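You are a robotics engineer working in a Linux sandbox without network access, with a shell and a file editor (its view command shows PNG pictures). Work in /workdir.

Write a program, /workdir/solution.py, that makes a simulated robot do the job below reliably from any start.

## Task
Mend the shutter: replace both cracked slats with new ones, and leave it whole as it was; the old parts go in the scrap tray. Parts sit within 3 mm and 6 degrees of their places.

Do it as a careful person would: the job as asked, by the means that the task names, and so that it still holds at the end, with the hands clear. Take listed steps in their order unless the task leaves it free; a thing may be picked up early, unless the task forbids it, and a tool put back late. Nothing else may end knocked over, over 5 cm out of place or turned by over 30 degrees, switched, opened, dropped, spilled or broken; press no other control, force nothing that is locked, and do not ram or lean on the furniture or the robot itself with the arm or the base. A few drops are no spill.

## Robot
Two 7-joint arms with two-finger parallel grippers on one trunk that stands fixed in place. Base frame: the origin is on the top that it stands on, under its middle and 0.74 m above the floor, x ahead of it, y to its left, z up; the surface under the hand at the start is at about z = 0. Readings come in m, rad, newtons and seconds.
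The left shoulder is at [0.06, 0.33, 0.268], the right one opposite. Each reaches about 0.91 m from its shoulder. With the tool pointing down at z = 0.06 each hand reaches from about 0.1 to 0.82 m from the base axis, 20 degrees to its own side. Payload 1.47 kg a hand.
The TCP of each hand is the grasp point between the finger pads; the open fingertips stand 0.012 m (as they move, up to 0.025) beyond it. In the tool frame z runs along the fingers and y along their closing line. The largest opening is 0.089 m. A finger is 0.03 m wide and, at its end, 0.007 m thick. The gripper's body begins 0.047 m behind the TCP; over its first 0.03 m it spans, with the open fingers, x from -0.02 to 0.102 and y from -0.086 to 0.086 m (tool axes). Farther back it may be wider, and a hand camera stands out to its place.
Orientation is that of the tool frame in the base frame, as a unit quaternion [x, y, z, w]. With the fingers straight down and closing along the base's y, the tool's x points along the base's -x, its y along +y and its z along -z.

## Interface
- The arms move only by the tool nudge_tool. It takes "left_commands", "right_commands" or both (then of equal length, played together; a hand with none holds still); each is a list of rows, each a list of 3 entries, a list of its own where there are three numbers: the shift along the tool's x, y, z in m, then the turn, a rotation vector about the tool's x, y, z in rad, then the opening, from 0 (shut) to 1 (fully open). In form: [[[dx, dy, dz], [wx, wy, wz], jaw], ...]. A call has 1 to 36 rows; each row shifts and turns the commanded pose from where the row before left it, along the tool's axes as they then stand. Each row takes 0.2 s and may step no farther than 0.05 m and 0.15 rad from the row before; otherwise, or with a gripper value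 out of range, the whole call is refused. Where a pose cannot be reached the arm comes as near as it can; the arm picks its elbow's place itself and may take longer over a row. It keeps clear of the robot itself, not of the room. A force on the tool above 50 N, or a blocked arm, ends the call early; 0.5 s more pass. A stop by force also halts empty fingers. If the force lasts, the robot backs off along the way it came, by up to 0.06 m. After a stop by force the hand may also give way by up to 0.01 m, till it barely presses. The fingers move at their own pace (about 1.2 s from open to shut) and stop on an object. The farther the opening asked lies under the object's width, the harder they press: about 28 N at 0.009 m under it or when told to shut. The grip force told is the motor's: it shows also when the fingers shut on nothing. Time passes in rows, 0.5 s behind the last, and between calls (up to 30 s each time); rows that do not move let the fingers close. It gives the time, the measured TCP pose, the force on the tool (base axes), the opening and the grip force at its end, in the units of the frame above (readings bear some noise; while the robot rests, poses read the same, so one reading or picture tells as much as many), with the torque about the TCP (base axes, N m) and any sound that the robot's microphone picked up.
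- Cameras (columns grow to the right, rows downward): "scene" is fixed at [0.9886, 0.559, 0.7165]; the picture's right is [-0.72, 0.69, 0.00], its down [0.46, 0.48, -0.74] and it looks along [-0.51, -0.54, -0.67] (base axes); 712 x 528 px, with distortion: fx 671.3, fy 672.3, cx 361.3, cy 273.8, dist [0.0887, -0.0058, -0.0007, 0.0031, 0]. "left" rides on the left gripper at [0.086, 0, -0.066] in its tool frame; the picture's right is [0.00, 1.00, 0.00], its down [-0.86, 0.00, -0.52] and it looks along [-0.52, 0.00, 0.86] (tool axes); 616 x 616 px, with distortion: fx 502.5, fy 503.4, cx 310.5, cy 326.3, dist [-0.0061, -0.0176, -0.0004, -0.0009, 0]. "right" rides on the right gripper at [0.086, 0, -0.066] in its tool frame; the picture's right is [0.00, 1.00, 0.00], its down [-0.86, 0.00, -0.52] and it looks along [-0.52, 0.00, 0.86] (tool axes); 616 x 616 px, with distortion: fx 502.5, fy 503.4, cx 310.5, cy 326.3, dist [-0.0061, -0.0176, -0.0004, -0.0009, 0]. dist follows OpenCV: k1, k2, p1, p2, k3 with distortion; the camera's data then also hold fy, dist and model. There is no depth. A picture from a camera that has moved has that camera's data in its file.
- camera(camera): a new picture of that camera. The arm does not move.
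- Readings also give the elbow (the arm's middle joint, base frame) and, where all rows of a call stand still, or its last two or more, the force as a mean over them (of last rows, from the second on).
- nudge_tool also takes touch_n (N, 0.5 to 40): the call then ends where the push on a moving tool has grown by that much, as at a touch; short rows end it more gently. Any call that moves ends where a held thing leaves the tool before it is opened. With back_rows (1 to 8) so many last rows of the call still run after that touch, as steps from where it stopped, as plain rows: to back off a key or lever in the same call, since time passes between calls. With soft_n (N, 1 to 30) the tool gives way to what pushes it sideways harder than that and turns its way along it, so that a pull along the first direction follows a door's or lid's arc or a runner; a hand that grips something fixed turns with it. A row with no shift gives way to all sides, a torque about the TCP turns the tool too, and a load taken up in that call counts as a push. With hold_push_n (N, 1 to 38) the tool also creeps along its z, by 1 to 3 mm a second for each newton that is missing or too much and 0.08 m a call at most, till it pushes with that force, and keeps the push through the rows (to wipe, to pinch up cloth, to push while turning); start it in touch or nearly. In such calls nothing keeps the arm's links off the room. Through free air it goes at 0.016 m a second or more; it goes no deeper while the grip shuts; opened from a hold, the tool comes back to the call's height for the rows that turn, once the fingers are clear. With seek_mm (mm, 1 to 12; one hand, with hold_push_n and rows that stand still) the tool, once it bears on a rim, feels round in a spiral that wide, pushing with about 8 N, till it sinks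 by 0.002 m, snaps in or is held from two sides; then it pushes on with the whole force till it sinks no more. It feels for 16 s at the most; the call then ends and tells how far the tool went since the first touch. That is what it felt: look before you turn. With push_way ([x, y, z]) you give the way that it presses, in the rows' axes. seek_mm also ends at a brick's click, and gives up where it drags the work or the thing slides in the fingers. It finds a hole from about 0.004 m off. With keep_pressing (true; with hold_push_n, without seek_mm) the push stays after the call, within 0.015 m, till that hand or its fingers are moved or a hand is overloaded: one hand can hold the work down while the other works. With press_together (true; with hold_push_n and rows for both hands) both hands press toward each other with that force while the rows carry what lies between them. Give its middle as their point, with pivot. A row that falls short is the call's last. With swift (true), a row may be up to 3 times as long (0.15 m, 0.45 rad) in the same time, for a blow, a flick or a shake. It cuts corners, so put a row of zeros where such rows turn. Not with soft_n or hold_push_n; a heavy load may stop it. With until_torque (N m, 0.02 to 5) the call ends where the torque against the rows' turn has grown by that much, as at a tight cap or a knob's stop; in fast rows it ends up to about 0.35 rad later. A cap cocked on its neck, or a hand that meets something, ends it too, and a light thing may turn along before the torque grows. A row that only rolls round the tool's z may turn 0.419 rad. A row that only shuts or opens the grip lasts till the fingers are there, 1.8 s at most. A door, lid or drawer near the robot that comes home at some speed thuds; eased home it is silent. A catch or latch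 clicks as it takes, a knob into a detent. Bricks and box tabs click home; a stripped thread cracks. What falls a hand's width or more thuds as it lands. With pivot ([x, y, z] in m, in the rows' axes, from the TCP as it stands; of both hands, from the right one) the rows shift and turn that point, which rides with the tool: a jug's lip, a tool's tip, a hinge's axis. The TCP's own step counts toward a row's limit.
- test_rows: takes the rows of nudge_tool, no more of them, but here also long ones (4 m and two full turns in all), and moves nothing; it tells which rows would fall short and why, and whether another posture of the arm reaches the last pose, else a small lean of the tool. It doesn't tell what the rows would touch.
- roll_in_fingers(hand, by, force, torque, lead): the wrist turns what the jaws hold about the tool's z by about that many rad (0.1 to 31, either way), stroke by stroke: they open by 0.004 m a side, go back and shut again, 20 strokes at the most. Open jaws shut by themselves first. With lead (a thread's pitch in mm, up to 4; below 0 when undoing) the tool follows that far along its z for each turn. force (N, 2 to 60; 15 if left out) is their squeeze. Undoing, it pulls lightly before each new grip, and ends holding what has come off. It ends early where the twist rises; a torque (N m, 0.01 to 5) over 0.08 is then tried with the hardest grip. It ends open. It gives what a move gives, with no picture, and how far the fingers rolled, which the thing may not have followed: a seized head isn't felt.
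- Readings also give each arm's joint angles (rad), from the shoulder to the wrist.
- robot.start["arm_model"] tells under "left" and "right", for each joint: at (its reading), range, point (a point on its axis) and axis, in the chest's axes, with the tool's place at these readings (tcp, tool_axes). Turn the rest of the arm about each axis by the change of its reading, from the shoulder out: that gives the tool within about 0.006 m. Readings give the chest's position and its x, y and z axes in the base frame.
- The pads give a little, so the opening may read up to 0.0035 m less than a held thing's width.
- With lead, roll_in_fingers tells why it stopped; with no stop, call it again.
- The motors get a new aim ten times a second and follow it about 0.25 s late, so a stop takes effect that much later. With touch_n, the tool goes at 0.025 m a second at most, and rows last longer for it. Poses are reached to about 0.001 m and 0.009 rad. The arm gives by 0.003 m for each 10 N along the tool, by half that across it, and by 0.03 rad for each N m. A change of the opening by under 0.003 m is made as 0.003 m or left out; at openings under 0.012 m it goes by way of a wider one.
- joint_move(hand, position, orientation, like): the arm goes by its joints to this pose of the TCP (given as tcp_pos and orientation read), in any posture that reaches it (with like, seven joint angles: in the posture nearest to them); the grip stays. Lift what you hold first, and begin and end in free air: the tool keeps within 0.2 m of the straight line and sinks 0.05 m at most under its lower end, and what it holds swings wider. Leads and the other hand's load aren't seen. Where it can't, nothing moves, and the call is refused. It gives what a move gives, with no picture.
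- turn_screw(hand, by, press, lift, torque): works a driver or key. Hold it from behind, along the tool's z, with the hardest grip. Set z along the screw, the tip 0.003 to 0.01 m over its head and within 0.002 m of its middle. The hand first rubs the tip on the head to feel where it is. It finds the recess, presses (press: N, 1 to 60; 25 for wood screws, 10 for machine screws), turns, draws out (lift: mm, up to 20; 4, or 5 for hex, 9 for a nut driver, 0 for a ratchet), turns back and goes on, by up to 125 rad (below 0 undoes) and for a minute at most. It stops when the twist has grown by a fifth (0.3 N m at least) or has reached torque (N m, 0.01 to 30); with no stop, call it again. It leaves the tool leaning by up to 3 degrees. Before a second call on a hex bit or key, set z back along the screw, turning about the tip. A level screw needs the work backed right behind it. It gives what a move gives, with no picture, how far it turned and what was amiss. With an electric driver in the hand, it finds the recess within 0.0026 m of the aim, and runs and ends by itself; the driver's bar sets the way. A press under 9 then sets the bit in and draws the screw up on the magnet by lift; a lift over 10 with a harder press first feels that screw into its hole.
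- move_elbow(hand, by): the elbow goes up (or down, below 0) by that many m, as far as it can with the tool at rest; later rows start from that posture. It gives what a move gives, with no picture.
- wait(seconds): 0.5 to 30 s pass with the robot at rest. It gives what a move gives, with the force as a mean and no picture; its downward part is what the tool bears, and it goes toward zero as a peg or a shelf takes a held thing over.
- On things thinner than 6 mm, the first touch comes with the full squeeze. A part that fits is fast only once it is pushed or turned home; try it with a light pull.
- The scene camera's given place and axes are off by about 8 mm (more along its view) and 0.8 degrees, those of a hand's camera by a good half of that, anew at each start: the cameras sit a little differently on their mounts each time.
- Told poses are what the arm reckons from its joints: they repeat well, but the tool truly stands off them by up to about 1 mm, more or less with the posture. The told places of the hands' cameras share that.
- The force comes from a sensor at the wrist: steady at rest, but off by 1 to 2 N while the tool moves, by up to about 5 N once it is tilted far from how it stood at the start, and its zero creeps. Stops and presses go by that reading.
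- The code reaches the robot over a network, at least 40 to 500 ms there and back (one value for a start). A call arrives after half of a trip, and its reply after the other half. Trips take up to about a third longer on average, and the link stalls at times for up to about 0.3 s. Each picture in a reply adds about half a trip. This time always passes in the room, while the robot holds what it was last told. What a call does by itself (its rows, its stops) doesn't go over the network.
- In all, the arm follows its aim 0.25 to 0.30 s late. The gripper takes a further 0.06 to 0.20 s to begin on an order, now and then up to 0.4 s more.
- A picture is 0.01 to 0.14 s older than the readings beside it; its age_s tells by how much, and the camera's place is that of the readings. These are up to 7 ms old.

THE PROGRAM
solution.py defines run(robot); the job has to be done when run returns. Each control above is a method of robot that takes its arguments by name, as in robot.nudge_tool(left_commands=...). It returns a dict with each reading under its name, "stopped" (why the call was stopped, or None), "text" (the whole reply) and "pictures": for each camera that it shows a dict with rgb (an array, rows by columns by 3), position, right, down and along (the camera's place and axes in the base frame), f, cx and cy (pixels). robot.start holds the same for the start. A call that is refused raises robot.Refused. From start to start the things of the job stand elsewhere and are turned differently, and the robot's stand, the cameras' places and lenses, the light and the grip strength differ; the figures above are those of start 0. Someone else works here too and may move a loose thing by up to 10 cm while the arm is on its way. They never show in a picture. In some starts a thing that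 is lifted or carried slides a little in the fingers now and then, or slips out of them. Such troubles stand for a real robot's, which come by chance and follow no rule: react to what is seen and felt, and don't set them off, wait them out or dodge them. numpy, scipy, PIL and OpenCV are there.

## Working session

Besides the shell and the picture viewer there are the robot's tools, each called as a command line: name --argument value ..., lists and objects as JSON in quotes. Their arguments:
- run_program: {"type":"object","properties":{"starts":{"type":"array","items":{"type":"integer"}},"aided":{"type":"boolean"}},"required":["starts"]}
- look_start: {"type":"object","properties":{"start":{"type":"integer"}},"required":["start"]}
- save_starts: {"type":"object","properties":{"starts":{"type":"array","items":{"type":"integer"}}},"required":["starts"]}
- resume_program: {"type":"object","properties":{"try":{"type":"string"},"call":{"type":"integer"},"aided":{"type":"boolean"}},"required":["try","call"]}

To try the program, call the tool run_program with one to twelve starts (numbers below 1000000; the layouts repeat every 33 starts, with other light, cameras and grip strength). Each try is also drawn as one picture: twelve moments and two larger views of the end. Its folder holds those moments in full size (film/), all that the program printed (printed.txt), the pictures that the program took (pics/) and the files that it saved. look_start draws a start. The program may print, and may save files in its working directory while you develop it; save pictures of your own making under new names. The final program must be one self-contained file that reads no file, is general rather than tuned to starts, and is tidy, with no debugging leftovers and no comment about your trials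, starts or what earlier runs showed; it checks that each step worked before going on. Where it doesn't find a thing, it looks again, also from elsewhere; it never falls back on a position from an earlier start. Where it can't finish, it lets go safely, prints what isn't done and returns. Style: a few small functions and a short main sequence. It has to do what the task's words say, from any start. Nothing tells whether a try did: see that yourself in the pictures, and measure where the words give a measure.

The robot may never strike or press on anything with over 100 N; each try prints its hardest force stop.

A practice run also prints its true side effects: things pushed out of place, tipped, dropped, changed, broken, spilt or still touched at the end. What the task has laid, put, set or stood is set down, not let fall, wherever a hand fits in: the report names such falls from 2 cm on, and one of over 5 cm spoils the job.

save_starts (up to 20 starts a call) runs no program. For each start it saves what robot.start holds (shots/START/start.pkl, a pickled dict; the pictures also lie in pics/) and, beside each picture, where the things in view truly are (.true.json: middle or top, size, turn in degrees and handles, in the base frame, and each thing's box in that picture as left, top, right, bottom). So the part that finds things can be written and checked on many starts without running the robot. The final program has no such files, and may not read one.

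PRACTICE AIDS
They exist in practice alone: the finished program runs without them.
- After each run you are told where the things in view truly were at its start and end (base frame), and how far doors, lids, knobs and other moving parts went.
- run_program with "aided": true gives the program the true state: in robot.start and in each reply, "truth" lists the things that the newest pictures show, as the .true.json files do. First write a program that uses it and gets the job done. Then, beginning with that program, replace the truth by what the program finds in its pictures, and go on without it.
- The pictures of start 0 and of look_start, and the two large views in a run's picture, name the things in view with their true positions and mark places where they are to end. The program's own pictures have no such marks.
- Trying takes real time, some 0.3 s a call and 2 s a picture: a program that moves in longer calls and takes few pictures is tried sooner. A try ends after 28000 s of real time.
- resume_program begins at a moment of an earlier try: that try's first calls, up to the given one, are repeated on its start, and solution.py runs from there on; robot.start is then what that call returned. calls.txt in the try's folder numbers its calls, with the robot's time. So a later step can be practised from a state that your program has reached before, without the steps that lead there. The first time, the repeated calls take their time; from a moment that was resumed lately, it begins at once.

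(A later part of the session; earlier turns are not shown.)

```bash
cd /workdir && ls && wc -l vis.py job.py && cat vis.py
```

```text
__pycache__
clr.py
colors.py
dbg.py
devlib.py
devsolution.py
dropsolution.py
dv.py
ev
he.py
hv.py
job.py
kin.py
lg
m0.npy
old
pics
runs
sheet.py
shots
solution.py
start0
t1.py
t2.py
t3.py
t4.py
t5.py
t6.py
t7.py
t8.py
t9.py
truthlog.py
v
vis.py
  297 vis.py
  731 job.py
 1028 total
import itertools

import cv2
import numpy as np
from numpy.linalg import inv, norm
from scipy.ndimage import gaussian_filter1d, map_coordinates
from scipy.optimize import least_squares
from scipy.spatial.transform import Rotation

RANDOM = np.random.default_rng(0)


# Geometry. A pose is a 4 x 4 matrix; a box is a pair of its middle's pose and its size.

def twist(steps):
    """The pose for a shift and a rotation vector, or for an array of them."""
    steps = np.array(steps, float)
    pose = np.zeros(steps.shape[:-1] + (4, 4))
    pose[..., :3, :3] = Rotation.from_rotvec(steps[..., 3:].copy()).as_matrix()
    pose[..., :3, 3], pose[..., 3, 3] = steps[..., :3], 1
    return pose


def untwist(pose):
    return np.r_[pose[:3, 3], Rotation.from_matrix(pose[:3, :3]).as_rotvec()]


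def place(x=0.0, y=0.0, z=0.0, yaw=0.0, roll=0.0, pitch=0.0):
    return twist(np.r_[x, y, z, Rotation.from_euler("ZXY", [yaw, roll, pitch], degrees=True).as_rotvec()])


def apply(pose, points):
    shift = pose[:3, 3] if pose.ndim == 2 else pose[:, None, :3, 3]
    return np.asarray(points, float) @ pose[..., :3, :3].swapaxes(-1, -2) + shift


def raised(pose, height):
    return place(z=height) @ pose


def levelled(pose):
    """The level pose on the table under this one."""
    return place(*pose[:2, 3], yaw=np.degrees(np.arctan2(pose[1, 0], pose[0, 0])))


def facing(pose, other):
    """A box's pose, turned over as needed to come nearest to the other pose."""
    return max((pose @ turn for turn in HALF_TURNS), key=lambda turned: np.trace(inv(other) @ turned))


def apart(a, b, reach=0.1):
    ends = [(reach, 0, 0), (-reach, 0, 0)]
    return norm(apply(a, ends) - apply(b, ends), axis=1).max()


def ramp(x, zero, one):
    return np.clip((x - zero) / (one - zero), 0, 1)


def lattice(*axes):
    return np.array(list(itertools.product(*axes)), float)


def clearance(points, boxes):
    """How far the nearest of the points stays outside the boxes; below zero inside."""
    rows, gaps = np.float32(points).reshape(-1, 3).T, np.inf
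    for pose, size in boxes:
        way = np.float32(inv(pose))
        gaps = np.minimum(gaps, (np.abs(way[:3, :3] @ rows + way[:3, 3:]) - np.float32(size)[:, None] / 2).max(0))
    return gaps.reshape(np.shape(points)[:-1]).min(-1)


def polyline(corners, pitch):
    stops = [np.linspace(a, b, int(np.ceil(norm(np.subtract(b, a)) / pitch)) + 1)
             for a, b in zip(corners[:-1], corners[1:])]
    return np.concatenate([np.stack([s[:-1], s[1:]], 1) for s in stops])


def circle(x, y, z, radius, count=16):
    turn = np.linspace(0, -2 * np.pi, count + 1)
    return np.column_stack([x + radius * np.cos(turn), y + radius * np.sin(turn), np.full(count + 1, z)])


def rounded_box(size, radius):
    ball = lattice((0, 1), (0, 1), (0, 1))[1:]
    corner = np.divide(size, 2) - radius + radius * ball / norm(ball, axis=1, keepdims=True)
    return np.concatenate([corner * signs for signs in CORNERS])


CORNERS = lattice((-1, 1), (-1, 1), (-1, 1))
WIRES = np.array([np.linspace(a, b, 12) for a, b in itertools.combinations(CORNERS, 2) if (a != b).sum() == 1])
SURFACE = np.array([p for p in lattice(np.linspace(-1, 1, 12), *[(-1, -0.7, 0.7, 1)] * 2) if abs(p[1:]).max() == 1])
FACES = SURFACE[np.abs(np.trunc(SURFACE)).sum(1) == 1]
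RIMS = np.array([p for p in lattice(np.linspace(-1, 1, 14), *[(-1, -0.4, 0.4, 1)] * 2) if (abs(p) == 1).sum() == 2])
HALF_TURNS = [np.diag([*signs, 1]) for signs in CORNERS if signs.prod() > 0]


# Vision.

class View:
    """One picture, with maps of its colours and the means to project into it."""

    def __init__(self, picture, mount=np.eye(4)):
        self.lens, self.mount = picture, mount
        axes = np.column_stack([picture[name] for name in ("right", "down", "along")])
        self.told = twist(np.r_[picture["position"], Rotation.from_matrix(axes).as_rotvec()])
        self.eye = self.told[:3, 3]
        rgb = picture["rgb"].astype(np.float32)
        r, g, b = cv2.split(cv2.GaussianBlur(rgb, (0, 0), 0.8) + 1)
        warm, ruddy = (r - b) / (r + b), (r - g) / (r + g)
        self.warm, self.ruddy, self.blue = warm, ruddy, rgb[..., 2] / 255
        self.white = ramp(warm, 0.29, 0.21) * ramp(b, 45, 70)
        self.wood = ramp(warm, 0.21, 0.29) * ramp(ruddy, 0.28, 0.22)
        self.red = ramp(ruddy, 0.22, 0.28) * ramp(warm, 0.75, 0.68)
        fingers = (r < 60) & (warm < 0.33)
        fingers[:int(0.6 * len(fingers))] = False
        self.clear = 1 - cv2.dilate(fingers.astype(np.float32), np.ones((9, 9)))

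    def project(self, points, nudge=np.eye(4)):
        local = apply(inv(self.told @ self.mount @ nudge), points)
        x, y = (np.clip(local[..., k] / np.maximum(local[..., 2], 1e-3), -1.2, 1.2) for k in (0, 1))
        k1, k2, p1, p2, k3 = self.lens.get("dist", np.zeros(5))
        rr = x * x + y * y
        scale = 1 + rr * (k1 + rr * (k2 + rr * k3))
        column = x * scale + 2 * p1 * x * y + p2 * (rr + 2 * x * x)
        row = y * scale + p1 * (rr + 2 * y * y) + 2 * p2 * x * y
        return np.stack([column * self.lens["f"] + self.lens["cx"],
                         row * self.lens.get("fy", self.lens["f"]) + self.lens["cy"]], -1)

    def edges(self, segments, reach, tone):
        """For each segment, the nearby place in the picture where the tone rises across it."""
        a, b, middle = (self.project(p) for p in (segments[:, 0], segments[:, 1], segments.mean(1)))
        along = (b - a) / np.maximum(norm(b - a, axis=1, keepdims=True), 1e-6)
        normal = along[:, ::-1] * (1, -1)
        steps = np.arange(-reach - 2, reach + 2.1, 0.5)
        lines = middle[:, None] + steps[:, None] * normal[:, None]
        seen = sample(self.clear, lines).min(1) > 0.5
        profile = np.mean([sample(getattr(self, tone), lines + k * along[:, None]) for k in (-1, 0, 1)], 0)
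        rise = gaussian_filter1d(profile, 1.5, order=1)
        best = (rise * np.exp(-0.5 * (steps / reach) ** 2))[:, 4:-4].argmax(1) + 4
        index = np.arange(len(best))
        best += rise[index[:, None], best[:, None] + (-1, 0, 1)].argmax(1) - 1
        before, peak, after = (rise[index, best + k] for k in (-1, 0, 1))
        sharp = seen & (peak > 0.01) & (peak >= before) & (peak >= after)
        shift = steps[best] + 0.25 * (after - before) / np.maximum(2 * peak - before - after, 1e-8)
        return seen, sharp, normal, middle + shift[:, None] * normal

    def silhouette(self, pose, hull):
        """The segments of a convex body that make its outline in this view."""
        pixels = self.project(apply(pose, hull))
        order = cv2.convexHull(pixels.astype(np.float32), clockwise=True, returnPoints=False)[:, 0]
        pieces = [np.zeros((0, 2, 3))]
        for a, b in zip(order, np.roll(order, -1)):
            length = norm(pixels[a] - pixels[b])
            if length > 1.5:
                pieces.append(polyline(hull[[a, b]], norm(hull[a] - hull[b]) / min(length / 12, 50)))
        return np.concatenate(pieces)

    def covers(self, pose, size):
        """The mask of the pixels that look at a flat rectangle."""
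        camera, (rows, columns) = inv(pose) @ self.told @ self.mount, np.indices(self.warm.shape)
        rays = np.dstack([columns - self.lens["cx"], rows - self.lens["cy"], 0 * rows + self.lens["f"]])
        rays = rays @ camera[:3, :3].T
        hits = camera[:2, 3] - rays[..., :2] * camera[2, 3] / np.minimum(rays[..., 2:], -1e-3)
        return np.float32((np.abs(hits) < np.divide(size, 2)).all(-1))

    def news(self, board, known):
        """Maps of what the known white boxes do not explain: white areas, edges by direction, and dark spots."""
        covered, drawn = np.zeros((2, *self.warm.shape), np.float32)
        for pose, size in known:
            wires = self.project(apply(pose, WIRES * size / 2)).round().astype(np.int32)
            cv2.fillConvexPoly(covered, cv2.convexHull(wires.reshape(-1, 2)), 1)
            cv2.polylines(drawn, list(wires), False, 1, 5)
        inside = self.clear * np.maximum(self.covers(*board), covered)
        wood = np.percentile(np.r_[self.warm[inside * self.wood > 0.9], 0.38], 40)
        white = np.median(np.r_[self.ruddy[covered * self.white > 0.9], 0.02])
        pale = ramp(self.warm, wood - 0.05, wood - 0.11) * np.maximum(ramp(self.ruddy, white - 0.04, white - 0.025), covered)
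        tone = cv2.GaussianBlur(np.log(self.blue + 0.1), (0, 0), 1)
        down, right = np.gradient(tone - 0.8 * cv2.GaussianBlur(tone, (0, 0), 3))
        slope, turn = np.hypot(down, right), 2 * np.arctan2(down, right)
        crest = slope / (cv2.dilate(slope, np.ones((9, 9))) + 1e-6)
        edge = ramp(slope, 0.003, 0.015) * crest ** 2
        area = pale * (2 - np.maximum(covered, drawn) - 2 * edge * ramp(slope, 0.007, 0.025)) - 1
        edge *= cv2.dilate(pale, np.ones((5, 5))) * (1 - drawn)
        spot = np.min([cv2.morphologyEx(tone, cv2.MORPH_BLACKHAT, np.uint8(line))
                       for line in (np.ones((1, 27)), np.ones((27, 1)), np.eye(21), np.eye(21)[::-1])], 0)
        return inside * np.float32([area, edge * np.cos(turn), edge * np.sin(turn), ramp(spot, 0.3, 0.7)])


def sample(image, pixels):
    return map_coordinates(image, [pixels[..., 1], pixels[..., 0]], order=1)


def refine(views, outline, pose, slack, reaches=(24, 12, 6, 3), mount_slack=(0,) * 6, tone="blue"):
    """Moves an outline onto the edges in the views; gives its pose and how many of its pieces fit and show."""
    start, mount = pose, views[0].mount
    x = np.zeros(12)

    def misfit(x):
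        moved, nudge = start @ twist(x[:6] * slack), twist(x[6:] * mount_slack)
        return np.concatenate([((v.project(apply(moved, p), nudge) - f) * n).sum(1) for v, p, n, f in hits])

    def cost(x, soft):
        gaps = misfit(x)
        return np.r_[np.sign(gaps) * soft * np.sqrt(np.log1p((gaps / soft) ** 2)), x]

    for reach in reaches:
        hits, wanted = [], 0
        for view in views:
            segments = outline(view, pose)
            seen, sharp, normal, found = view.edges(apply(pose, segments), reach, tone)
            hits.append((view, segments.mean(1)[sharp], normal[sharp], found[sharp]))
            wanted += seen.sum()
            view.mount = mount
        x = least_squares(cost, x, max_nfev=12, args=(reach / 4,)).x
        pose, fitting = start @ twist(x[:6] * slack), (np.abs(misfit(x)) < 1.5).sum()
        for view in views:
            view.mount = mount @ twist(x[6:] * mount_slack)
    return pose, fitting, wanted


def fit(views, outline, guesses, slack, **options):
    """Refines each guessed pose; gives the best one and the share of the outline that fits there."""
    pose, fitting, wanted = max((refine(views, outline, guess, slack, **options) for guess in guesses),
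                                key=lambda result: result[1])
    return pose, fitting / max(wanted, 20)


def match(views, layers, centre, span, yaws, cell):
    """Slides and turns a flat pattern of colours over the table; gives its best pose and score."""
    size = max(np.hypot(abs(x) + dx / 2, abs(y) + dy / 2) for _, _, fields in layers for x, y, dx, dy, _ in fields)
    half, rim = int(span / cell), int(size / cell) + 1
    gx, gy = np.meshgrid(*[np.arange(-half - rim, half + rim + 1) * cell] * 2)
    kx, ky = np.meshgrid(*[np.arange(-rim, rim + 1) * cell] * 2)
    maps = []
    for colour, z, _ in layers:
        pixels = [view.project(apply(centre, np.dstack([gx, gy, np.full_like(gx, z)]))) for view in views]
        seen = sum(sample(v.clear, p) for v, p in zip(views, pixels))
        total = sum(sample(v.clear * (2 * getattr(v, colour) - 1), p) for v, p in zip(views, pixels))
        maps.append(np.float32(total / np.maximum(seen, 1)))
    results = []
    for yaw in yaws:
        u, v, _ = apply(place(yaw=-yaw), np.dstack([kx, ky, 0 * kx])).transpose(2, 0, 1)
        score = 0
        for image, (_, _, fields) in zip(maps, layers):
            kernel = sum(weight * ramp(abs(u - x), (dx + cell) / 2, (dx - cell) / 2) * cell / dx
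                         * ramp(abs(v - y), (dy + cell) / 2, (dy - cell) / 2) * cell / dy
                         for x, y, dx, dy, weight in fields)
            score = score + cv2.matchTemplate(image, np.float32(kernel), cv2.TM_CCORR)
        _, top, _, (column, row) = cv2.minMaxLoc(score)
        results.append((centre @ place((column - half) * cell, (row - half) * cell, yaw=yaw), top))
    return max(results, key=lambda result: result[1])


def evidence(view, maps, part, poses):
    """How well the part at each of the poses explains what is new in a view."""
    area, cosine, sine, spot = maps
    eyes = apply(inv(poses), [view.eye])
    eyes /= norm(eyes, axis=-1, keepdims=True)
    shown = np.maximum(eyes * np.trunc(FACES), 0) @ (0, part.size[2], part.size[1]) / max(part.size[1:])
    score = 4 * (shown * sample(area, view.project(apply(poses, FACES * part.size / 2)))).mean(1)
    points = RIMS * (part.size / 2 - 0.3 * part.radius)
    here, ahead = (view.project(apply(poses, points + step * (np.abs(RIMS) < 1))) for step in (0, 0.001))
    turn, shown = 2 * np.arctan2(*(ahead - here).T[::-1]).T, ramp(eyes * np.trunc(RIMS), 0, 0.3).max(-1)
    score -= 3 * (shown * (sample(cosine, here) * np.cos(turn) + sample(sine, here) * np.sin(turn))).mean(1)
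    for x, side in lattice(part.holes, (1, -1)):
        hole = view.project(apply(poses, [(x, 0, side * part.size[2] / 2)]))
        score += 0.4 * (ramp(side * eyes[..., 2], 0.1, 0.4) * sample(spot, hole))[:, 0]
    return score


def hunt(views, board, known, solid, part, centre, poses=None):
    """Finds a loose white part that rests in any attitude round a level pose; gives its pose and score."""
    def rate(poses):
        gaps = clearance(apply(poses, SURFACE * part.size / 2), solid)
        return (np.mean([evidence(view, images, part, poses) for view, images in zip(views, maps)], 0)
                - 100 * np.maximum(-gaps, 0) - 15 * np.maximum(gaps, 0))

    news = [view.news(board, known) for view in views]
    if poses is None:
        steps = RANDOM.normal(0, (0.04, 0.05, 0, 1, 1, 1), (12000, 6))
        angles = steps[:, 3:] * np.abs(steps[:, 3:]) * (20, 3, 10) + (0, 0, 90) * RANDOM.integers(2, size=(len(steps), 1))
        steps[:, 3:] = Rotation.from_euler("ZYX", angles, degrees=True).as_rotvec()
        poses = centre @ twist(steps)
        poses[:, 2, 3] = np.abs(poses[:, 2, :3]) @ part.size / 2 + RANDOM.choice((0.012, 0.048), len(poses))
    for blur, count in ((8, 400), (4, 150), (2, 40), (1, 10)):
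        gains = np.array([1, blur ** 0.7, blur ** 0.7, max(blur / 4, 1) ** 2])
        maps = [[cv2.GaussianBlur(image, (0, 0), blur) * gain for image, gain in zip(images, gains)] for images in news]
        poses = poses[np.argsort(-rate(poses))[:count]]
        count=len(poses)
        for _ in range(10):
            spread = RANDOM.lognormal(-0.5, 1, (count, 1200 // count, 6)) * (0.002, 0.0005, 0.0005, 0.04, 0.004, 0.006)
            spread[:, 0] = 0
            moved = (poses[:, None] @ twist(RANDOM.normal(0, blur * spread).reshape(-1, 6)).reshape(count, -1, 4, 4))
            scores = rate(moved.reshape(-1, 4, 4)).reshape(count, -1)
            poses = moved[range(count), scores.argmax(1)]
    return poses[scores.max(1).argmax()], scores.max()
```

```bash
cd /workdir && sed -n 1,420p job.py
```

```text
import contextlib
from vis import *
def note(*a, **k): pass
def dump(*a, **k): pass


# The work. The shutter's frame has x along the slats, y along the strips and z = 0 on the table.
# A part's frame has x along it and y the way that the fingers close on it.

BOARD_Z, FRAME_Z, CARRY_Z = 0.010, 0.046, 0.064
PEG_X, PEG_Y, HOLE = 0.089, 0.11, 0.0037
GROOVES = np.linspace(-0.1, 0.1, 6)
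SLAT_SEATS = [place(0, y, 0.030, roll=-35) for y in GROOVES]
STRIP_SEATS = {side: place(side * PEG_X, 0, 0.0525, yaw=90) for side in (1, -1)}
STRIP_SPOTS = {1: place(0.155, 0, 0.0165, yaw=90), -1: place(0.008, 0.21, 0.0165)}
TRAY_SPOTS = [place(-0.008, y, 0.0175, roll=-90) for y in (-0.015, 0.027)]
RACK_SPOTS = [place(0.01, y, 0.032) for y in (0.33, 0.27)]

BOARD = (place(0.035, 0, 0.03), (0.37, 0.88))
FRAME = ([(place(side * 0.096, 0, 0.028), (0.038, 0.34, 0.036)) for side in (1, -1)]
         + [(place(0, side * 0.147, 0.028), (0.154, 0.046, 0.036)) for side in (1, -1)])
GROOVED = FRAME[2:] + [(place(side * 0.1, 0, 0.028), (0.03, 0.34, 0.036)) for side in (1, -1)]
FIXTURES = ([(place(z=-0.05), (2, 2, 0.1)), (place(0.02, 0, -0.04), (0.32, 0.84, 0.1)),
             (place(-0.31, 0, 0.01), (0.28, 0.9, 0.02))]
            + [(place(x, y, 0.05), (0.006, 0.006, 0.01)) for x, y in lattice((PEG_X, -PEG_X), (PEG_Y, -PEG_Y))]
            + [(place(x, y, 0.014), (0.03, 0.03, 0.008)) for x, y in lattice((0.112, -0.112), (0.167, -0.167))]
            + [(place(x, 0.3, 0.019), (0.014, 0.11, 0.018)) for x in (-0.055, 0.075)])
TRAY = ([(place(z=0.004), (0.22, 0.12, 0.02))]
        + [(place(side * 0.1085, 0, 0.0225), (0.004, 0.12, 0.025)) for side in (1, -1)]
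        + [(place(0, side * 0.0585, 0.0225), (0.22, 0.004, 0.025)) for side in (1, -1)])


class Part:
    """A loose white part. Its state is 'seated', 'lying', 'found' (just now), 'held', 'lost' or 'scrapped'."""

    holes = ()

    def __init__(self, seat=None):
        self.seat, self.state = seat, "lying" if seat is None else "seated"
        self.pose, self.arm, self.held, self.tries, self.misses = None, None, None, 0, 0

    def outline(self, view, pose):
        holes = [polyline(circle(x, 0, self.size[2] / 2, HOLE, 24), 1) for x in self.holes]
        return np.concatenate([view.silhouette(pose, rounded_box(self.size, self.radius)), *holes])

    def upright(self):
        """Whether the fingers hold the part the way that it has to be set in."""
        return abs(self.held[1, 1]) > 0.7

    def lowest(self, pose):
        return apply(pose, CORNERS * self.size / 2)[:, 2].min()


class Slat(Part):
    size, radius, grasp = np.array([0.168, 0.007, 0.036]), 0.0028, place(0.02, 0, 0.022, roll=180)


class Strip(Part):
    size, radius, grasp = np.array([0.27, 0.024, 0.013]), 0.0007, place(0.04, 0, 0.0205, roll=180)
    holes = (PEG_Y, -PEG_Y)


def stile_edges(view, pose, side):
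    pieces = []
    for y in (PEG_Y, -PEG_Y):
        peg = [circle(side * PEG_X, y, z, r) for z, r in ((FRAME_Z, 0.003), (0.054, 0.003), (0.055, 0.002))]
        pieces.append(view.silhouette(pose, np.vstack(peg))[:, ::-1])
    notch = [(0.077, -0.0049), (0.0852, -0.0049), (0.0852, 0.0049), (0.077, 0.0049)]
    for y in GROOVES + 0.0112:
        pieces.append(polyline([(side * a, y + b, FRAME_Z) for a, b in notch[::-side]], 0.003))
        pieces.append(polyline([(side * 0.077, y - b, FRAME_Z) for b in (0.008, 0.032)[::side]], 0.006))
    return pieces


def cover_edges(side):
    top = FRAME_Z + Strip.size[2]
    return ([polyline(circle(side * PEG_X, y, top, HOLE), 1) for y in Strip.holes]
            + [polyline([(side * 0.077, y, top) for y in (0.12, -0.12)[::side]], 0.01)])


def shutter_outline(covered, bare):
    """The shutter's outline, with a strip on the covered sides and none on the bare ones."""
    def outline(view, pose):
        eye = apply(inv(pose), view.eye)
        rim = np.array([(0.115 * x, 0.17 * y, FRAME_Z) for x, y in ((1, -1), (1, 1), (-1, 1), (-1, -1), (1, -1))])
        pieces = [polyline([a, b], 0.01) for a, b in zip(rim[:-1], rim[1:]) if np.cross(b - a, eye - a)[2] > 0]
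        pieces += [piece for side in covered for piece in cover_edges(side)]
        return np.concatenate(pieces + [piece for side in bare for piece in stile_edges(view, pose, side)])
    return outline


def tray_outline(view, pose):
    corners = lattice((0.102, -0.102), (0.052, -0.052), (BOARD_Z, 0.035))
    return view.silhouette(pose, np.vstack([circle(*corner, 0.008) for corner in corners]))


def ring(length, width, band, weight):
    return ([(0, side * (width + band) / 2, length, band, weight * 0.35) for side in (1, -1)]
            + [(side * (length + band) / 2, 0, band, width, weight * 0.15) for side in (1, -1)])


FRAME_LOOK = [("white", FRAME_Z, ring(0.17, 0.27, 0.03, 0.4) + ring(0.23, 0.34, 0.02, -0.4))]
TRAY_LOOK = [("red", 0.03, [(0, 0, 0.22, 0.12, 0.5)] + ring(0.226, 0.126, 0.015, -0.5))]
BOARD_LOOK = [("white", FRAME_Z, ring(0.17, 0.27, 0.03, 0.4)),
              ("red", 0.02, [(0.01, -0.31, 0.18, 0.08, 0.15)]),
              ("wood", BOARD_Z, [(0, 0.21, 0.26, 0.04, 0.1), (0, -0.21, 0.26, 0.04, 0.1),
                                 (0.155, 0, 0.03, 0.8, 0.15), (0, 0.385, 0.28, 0.04, 0.1)])]


# The arms. The left one does the work; the right one holds the frame down and helps to regrasp.

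OPEN = 0.089
SHOULDERS = {"left": (0.06, 0.33, 0.268), "right": (0.06, -0.33, 0.268)}
UPPER_ARM, FOREARM = 0.297, 0.351
PARK = place(0.38, -0.50, 0.33, yaw=135, roll=180)
POSTURES = {"left": [0.75, -0.1, -0.4, 2.0, 0.0, 1.2, 0.2], "right": [0.6, -0.6, -0.6, 2.0, -0.4, 1.5, -2.3]}


class Trouble(Exception):
    """A step did not work out."""


class Missing(Trouble):
    """A part is nowhere to be seen."""


def check(condition, why):
    if not condition:
        raise Trouble(why)


def tips(opening):
    """How far the fingertips stand beyond the TCP."""
    return 0.0245 - 0.0125 * (opening / OPEN) ** 2


def hand_points(shut, wide):
    """Points in the tool's frame that the gripper passes while it closes from one opening to another."""
    layers = [(tips(shut), 0.007), (tips(shut) - 0.006, 0.0135), (0.008, 0.0135), (-0.01, 0.014)]
    profile = [(y, z) for z, thick in layers for y in np.arange(wide / 2 + thick, shut / 2 + 0.001, -0.002)]
    profile += [(wide / 2 + 0.02, -0.025), (wide / 2 + 0.045, -0.047)]
    fingers = [(x, side * y, z) for x, side in lattice(np.linspace(-0.015, 0.015, 5), (1, -1)) for y, z in profile]
    return np.vstack([fingers, lattice((0.05, 0.1), (-0.03, 0.03), (-0.047,))])


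class Arm:
    def __init__(self, robot, hand):
        self.robot, self.hand, self.shoulder, self.mount = robot, hand, SHOULDERS[hand], np.eye(4)
        self.width, self.holding, self.heard = OPEN, False, ""
        self.read(robot.start)

    def read(self, reply):
        turn = Rotation.from_quat(reply[self.hand + "_orientation"]).as_rotvec()
        self.pose = twist(np.r_[reply[self.hand + "_tcp_pos"], turn])
        self.opening, self.elbow = reply[self.hand + "_opening"], reply[self.hand + "_elbow"]
        self.stopped = reply["stopped"]
        self.heard += str(reply.get("heard", ""))

    def slope(self, tool):
        """How steeply the upper arm can rise with the tool at a pose, in degrees. A low one sweeps the table."""
        toward = apply(inv(tool), self.shoulder)[:2]
        wrist = apply(tool, np.r_[0.076 * toward / norm(toward), -0.247]) - self.shoulder
        bend = (UPPER_ARM ** 2 + wrist @ wrist - FOREARM ** 2) / (2 * UPPER_ARM * norm(wrist))
        return np.degrees(np.arcsin(wrist[2] / norm(wrist)) + np.arccos(bend)) if abs(bend) < 1 else 0

    def raise_elbow(self):
        droop = self.shoulder[2] + UPPER_ARM * np.sin(np.radians(self.slope(self.pose))) - self.elbow[2]
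        if droop > 0.012:
            note("droop", droop)
            with contextlib.suppress(self.robot.Refused):
                self.read(self.robot.move_elbow(hand=self.hand, by=float(droop)))

    def send(self, steps, **options):
        rows = [[step[:3], step[3:], self.width / OPEN] for step in np.array(steps, float).tolist()]
        for first in range(0, len(rows), 36):
            self.read(self.robot.nudge_tool(**{self.hand + "_commands": rows[first:first + 36]}, **options))
            if self.holding and self.opening < 0.003:
                self.holding = False
                raise Trouble("the part slipped out of the fingers")
            if self.stopped:
                break

    def move(self, goal, step=0.035, **options):
        way = untwist(inv(self.pose) @ goal)
        count = int(max(norm(way[:3]) / step, norm(way[3:]) / 0.14)) + 1
        stops = twist(np.linspace(np.zeros(6), way, count + 1))
        self.send([untwist(inv(a) @ b) for a, b in zip(stops[:-1], stops[1:])], **options)

    def go(self, goal, step=0.035, within=0.003):
        """Moves through free air, and corrects until the tool is close to the goal."""
        if self.slope(goal) < 50:
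            self.raise_elbow()
        for _ in range(4):
            self.move(goal, step)
            check(not self.stopped or "left the tool" in self.stopped, f"the {self.hand} hand was stopped")
            if apart(self.pose, goal) < within:
                return
        check(apart(self.pose, goal) < 0.01, f"the {self.hand} hand does not reach its place")

    def back(self, distance, step=0.02, **options):
        self.move(self.pose @ place(z=-distance), step, **options)

    def rise(self, height):
        self.move(raised(self.pose, max(height - self.pose[2, 3], 0)))

    def unwind(self, goal):
        """Goes to a pose by the joints, into a posture that leaves the wrist room to turn."""
        turn = Rotation.from_matrix(goal[:3, :3]).as_quat().tolist()
        try:
            self.read(self.robot.joint_move(hand=self.hand, position=goal[:3, 3].tolist(), orientation=turn,
                                            like=POSTURES[self.hand]))
        except self.robot.Refused:
            self.go(goal)

    def jaws(self, width):
        self.width, self.holding = min(width, OPEN), False
        self.send([np.zeros(6)])

    def grip(self, size):
        self.jaws(0)
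        self.holding = -0.0035 < self.opening - size < 0.0012
        check(self.holding, "the fingers missed the part")

    def let_go(self):
        """Sets down whatever the fingers hold, frees them and rises."""
        loaded, self.holding = self.holding, False
        if loaded:
            self.move(raised(self.pose, 0.02 - self.pose[2, 3]), 0.005, touch_n=3)
        self.jaws(max(self.opening + 0.012, self.width))
        self.back(0.03)
        self.rise(0.15)

    def look(self):
        return View(self.robot.camera(camera=self.hand)["pictures"][self.hand], self.mount)

    def look_at(self, target, count=3):
        """Views of a level pose from several sides, as far as they are in reach."""
        tools = [target @ place(z=0.03, roll=roll, pitch=pitch) @ place(0.06, 0, 0.17, roll=180)
                 for roll, pitch in ((-28, -8), (0, -28), (28, -8), (14, -8), (-14, -28), (-42, -28), (42, -28), (-52, -8))]
        views = []
        for tool in [tool for tool in tools if self.slope(tool) > 35][:count]:
            self.width = self.width and OPEN
            self.go(tool)
            views.append(self.look())
        return views

    def grasps(self, part, heading):
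        """Ways to take a part, each with its cost, the part's pose turned to suit, the tool's pose and the openings."""
        for half_turn, quarter, lean in itertools.product(HALF_TURNS, (0, 1), (0, 8, -8, 16, -16, 24, -24)):
            pose, across, deep = part.pose @ half_turn, part.size[1 + quarter], part.size[2 - quarter]
            axes = pose @ place(roll=90 * quarter + lean)
            if pose[:3, 0] @ heading < 0 or axes[2, 2] < 0.65:
                continue
            dip = min(0.35 * deep, 0.0205 - deep / 2) + (across > 3 * deep) * across / 2 * abs(lean) / 57
            for shift, shy, gap in lattice((0, -0.01, -0.03, 0.015, 0.03), (0, 0.15, 0.3), (0.016, 0.01, 0.006)):
                tool = axes @ place(part.grasp[0, 3] + shift, 0, tips(across) - dip + shy * deep, roll=180)
                cost = 4 * quarter + abs(lean) / 8 + 40 * abs(shift) + shy * (3 if deep > 0.01 else 30) - 100 * gap
                yield cost + 0.4 * max(32 - self.slope(tool), 0), pose, tool, across, across + gap + deep * abs(lean) / 57

    def plan(self, part, boxes, heading):
        """The best grasp that leaves the fingers room, if there is one."""
        best, lowest = None, 12
        for cost, pose, tool, across, width in sorted(self.grasps(part, heading), key=lambda grasp: grasp[0]):
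            if cost < lowest:
                room = clearance(apply(raised(tool, 0.002), hand_points(across, width)), boxes)
                cost += 1000 * max(0.0015 - room, 0)
                if room > -0.0005 and cost < lowest:
                    best, lowest = (pose, tool, width), cost
        note("plan", self.hand, lowest, *(best and (np.round(untwist(inv(part.grasp) @ inv(best[0]) @ best[1]) * ([1000] * 3 + [57.3] * 3), 1), best[2]) or ()))
        return best

    def drag(self, part, boxes, heading):
        """Draws a part that the fingers cannot get round into the open, with the shut fingertips."""
        level = levelled(part.pose)
        level = level if level[:3, 0] @ heading > 0 else level @ place(yaw=180)
        body = apply(part.pose, SURFACE * part.size / 2)
        tool, width = level @ place(z=max(body[:, 2].min() + 0.004, part.pose[2, 3]) + tips(0), roll=180), max(part.size[1:])
        moving = np.vstack([body[body[:, 2] >= part.pose[2, 3]], apply(tool, hand_points(0, 0.004))]) + (0, 0, 0.002)
        around = apply(tool @ place(part.grasp[0, 3]), hand_points(width, width + 0.016))

        def cost(shift):
            way = level[:3, :3] @ shift
            cramped = np.mean(clearance((around + way)[:, None], boxes) < 0)
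            blocked = np.mean(clearance((moving + way * np.linspace(0.25, 1, 4)[:, None, None])[..., None, :], boxes) < 0)
            strain = max(32 - self.slope(place(*way) @ tool), 0)
            return cramped + 20 * blocked + 0.6 * norm(shift) + 0.005 * strain + RANDOM.normal(0, 0.002)

        shifts = lattice(np.linspace(-0.06, 0.06, 5), np.linspace(-0.04, 0.04, 21), [0])
        shift = min((shift for shift in shifts if norm(shift) > 0.005), key=cost)
        note("drag", shift)
        self.width = 0
        self.go(raised(tool, 0.08))
        self.go(raised(tool, 0.03))
        self.move(raised(tool, -0.01), 0.004, touch_n=3)
        self.move(self.pose @ place(shift[0], -shift[1]), 0.002, hold_push_n=4)
        self.rise(0.15)

    def pick(self, part, boxes, heading):
        part.misses += 1
        grasp = self.plan(part, boxes, heading) if part.misses % 4 else None
        if grasp is None:
            self.drag(part, boxes, heading)
            raise Trouble("the fingers have no room round the part")
        part.pose, tool, self.width = grasp
        self.go(tool @ place(z=-0.08))
        self.go(tool @ place(z=-0.025), within=0.0015)
        self.move(tool, 0.004, touch_n=4)
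        check(apart(self.pose, tool) < 0.006, "the fingers met something")
        if self.stopped:
            self.back(0.0015)
        self.close_on(part, 1 if abs(tool[:3, 1] @ part.pose[:3, 1]) > 0.7 else 2)
        part.misses = 0

    def close_on(self, part, axis=1):
        """Grips the part across one of its axes, which the fingers turn and centre between them."""
        part.state = "lost"
        self.grip(part.size[axis])
        x, _, z = apply(inv(self.pose), part.pose[:3, 3])
        part.held, part.arm, part.state = place(roll=90 * (axis - 1)) @ place(-x, 0, z, roll=180), self, "held"

    def lift(self, part):
        low = part.lowest(self.pose @ inv(part.held))
        self.back(max(CARRY_Z - low, 0.002) / -self.pose[2, 2], 0.005, touch_n=6)
        if self.stopped:
            part.pose, part.state = self.pose @ inv(part.held), "lost"
            raise Trouble("the part is caught")

    def put_down(self, part, pose):
        """Lowers the held part until it rests at about that pose, and lets it go."""
        self.go(raised(pose @ part.held, 0.035))
        self.move(raised(pose @ part.held, -0.008), 0.004, touch_n=3)
        self.jaws(self.opening + (0.011 if part.upright() else 0.005))
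        part.pose, part.state = pose, "lying"
        self.back(0.035)
        self.rise(0.15)


class Job:
    def __init__(self, robot):
        self.robot, self.arm, self.helper = robot, Arm(robot, "left"), Arm(robot, "right")
        self.strips = {side: Strip(seat) for side, seat in STRIP_SEATS.items()}
        self.slats, self.spares = [Slat(seat) for seat in SLAT_SEATS], [Slat(), Slat()]
        self.parts = [*self.strips.values(), *self.slats, *self.spares]
        self.shutter = self.tray = None

    # Seeing.

    def over(self, x, y, z, yaw=0, roll=0):
        return self.shutter @ place(x, y, z, roll=roll) @ place(yaw=yaw, roll=180)

    def heading(self):
        """The side to which the tools' x points, so that the wrists have room to turn."""
        return self.shutter[:3, :2].sum(1)

    def whites(self, without, frame=FRAME):
        """The frame and the parts as boxes, but for one part."""
        return ([(self.shutter @ pose, size) for pose, size in frame]
                + [(part.pose, part.size) for part in self.parts if part is not without])

    def obstacles(self, without, frame=FRAME):
        return ([(self.shutter @ pose, size) for pose, size in FIXTURES]
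                + [(self.tray @ pose, size) for pose, size in TRAY] + self.whites(without, frame))

    def set_shutter(self, pose):
        self.shutter = pose
        for part in self.parts:
            if part.state == "seated":
                part.pose = pose @ part.seat

    def survey(self):
        """Finds the shutter and the tray, calibrates the hand's camera and gives the cracked slats."""
        self.helper.unwind(PARK)
        views = [View(picture) for picture in self.robot.start["pictures"].values()]
        for _ in range(3):
            self.shutter, score = match(views, BOARD_LOOK, place(0.45), 0.4, range(-180, 180, 3), 0.008)
            note("coarse", self.shutter, score)
            self.arm.unwind(self.over(0.03, 0.07, 0.3))
            views = []
            for spot in ((0, -0.07, 0.26, -90), (0.03, 0, 0.26), (0.03, 0.12, 0.2, 0, -35), (0, 0.07, 0.26, 90)):
                self.arm.go(self.over(*spot))
                views.append(self.arm.look())
            pose, _ = match(views, FRAME_LOOK, self.shutter, 0.04, range(-4, 5), 0.002)
            pose, quality = fit(views, shutter_outline((1, -1), ()), [pose], (0.01, 0.01, 0.001, 0.001, 0.001, 0.03),
                                reaches=(20, 10, 5, 3, 3), mount_slack=(0.005,) * 3 + (0.01,) * 3)
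            note("survey", pose, quality, untwist(views[0].mount) * 1000)
            if quality > 0.7:
                break
            views.append(View(self.robot.camera(camera="scene")["pictures"]["scene"]))
        check(quality > 0.7, "the shutter is not to be seen")
        self.arm.mount, self.tray = views[0].mount, pose @ place(0.01, -0.31)
        self.set_shutter(pose)
        for slat, spot in zip(self.spares, RACK_SPOTS):
            slat.pose = pose @ spot
        marks = self.marks(views[0])
        cracked = [self.slats[k] for k in sorted(np.argsort(marks)[-2:])]
        for slat in cracked:
            slat.grasp = place(-0.055) @ Slat.grasp
        return cracked

    def marks(self, view):
        """For each seat, the share of its slat's upper face that is not white."""
        face = lattice(np.linspace(-0.06, 0.06, 60), [-Slat.size[1] / 2], np.linspace(-0.006, 0.012, 12))
        marks = [1 - sample(view.white, view.project(apply(self.shutter @ seat, face))).mean() for seat in SLAT_SEATS]
        note("marks", np.round(marks, 2))
        return marks

    def sight_shutter(self, view, sides=(1, -1)):
        covered = [side for side in sides if self.strips[side].state == "seated"]
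        outline = shutter_outline(covered, set(sides) - set(covered))
        pose, quality = fit([view], outline, [self.shutter], (0.004, 0.004, 0.001, 0.002, 0.002, 0.015),
                            reaches=(16, 8, 3))
        note("shutter", pose, quality)
        check(quality > 0.5, "the shutter is not where it was")
        self.set_shutter(pose)

    def find_tray(self, views):
        """Updates the place of the tray and of what lies in it; gives the share of its outline that fits."""
        guesses = [self.tray, match(views, TRAY_LOOK, self.tray, 0.12, range(-40, 41, 2), 0.003)[0]]
        pose, quality = fit(views, tray_outline, guesses, (0.01, 0.01, 0.001, 0.002, 0.002, 0.1), tone="red")
        note("tray", pose, quality)
```

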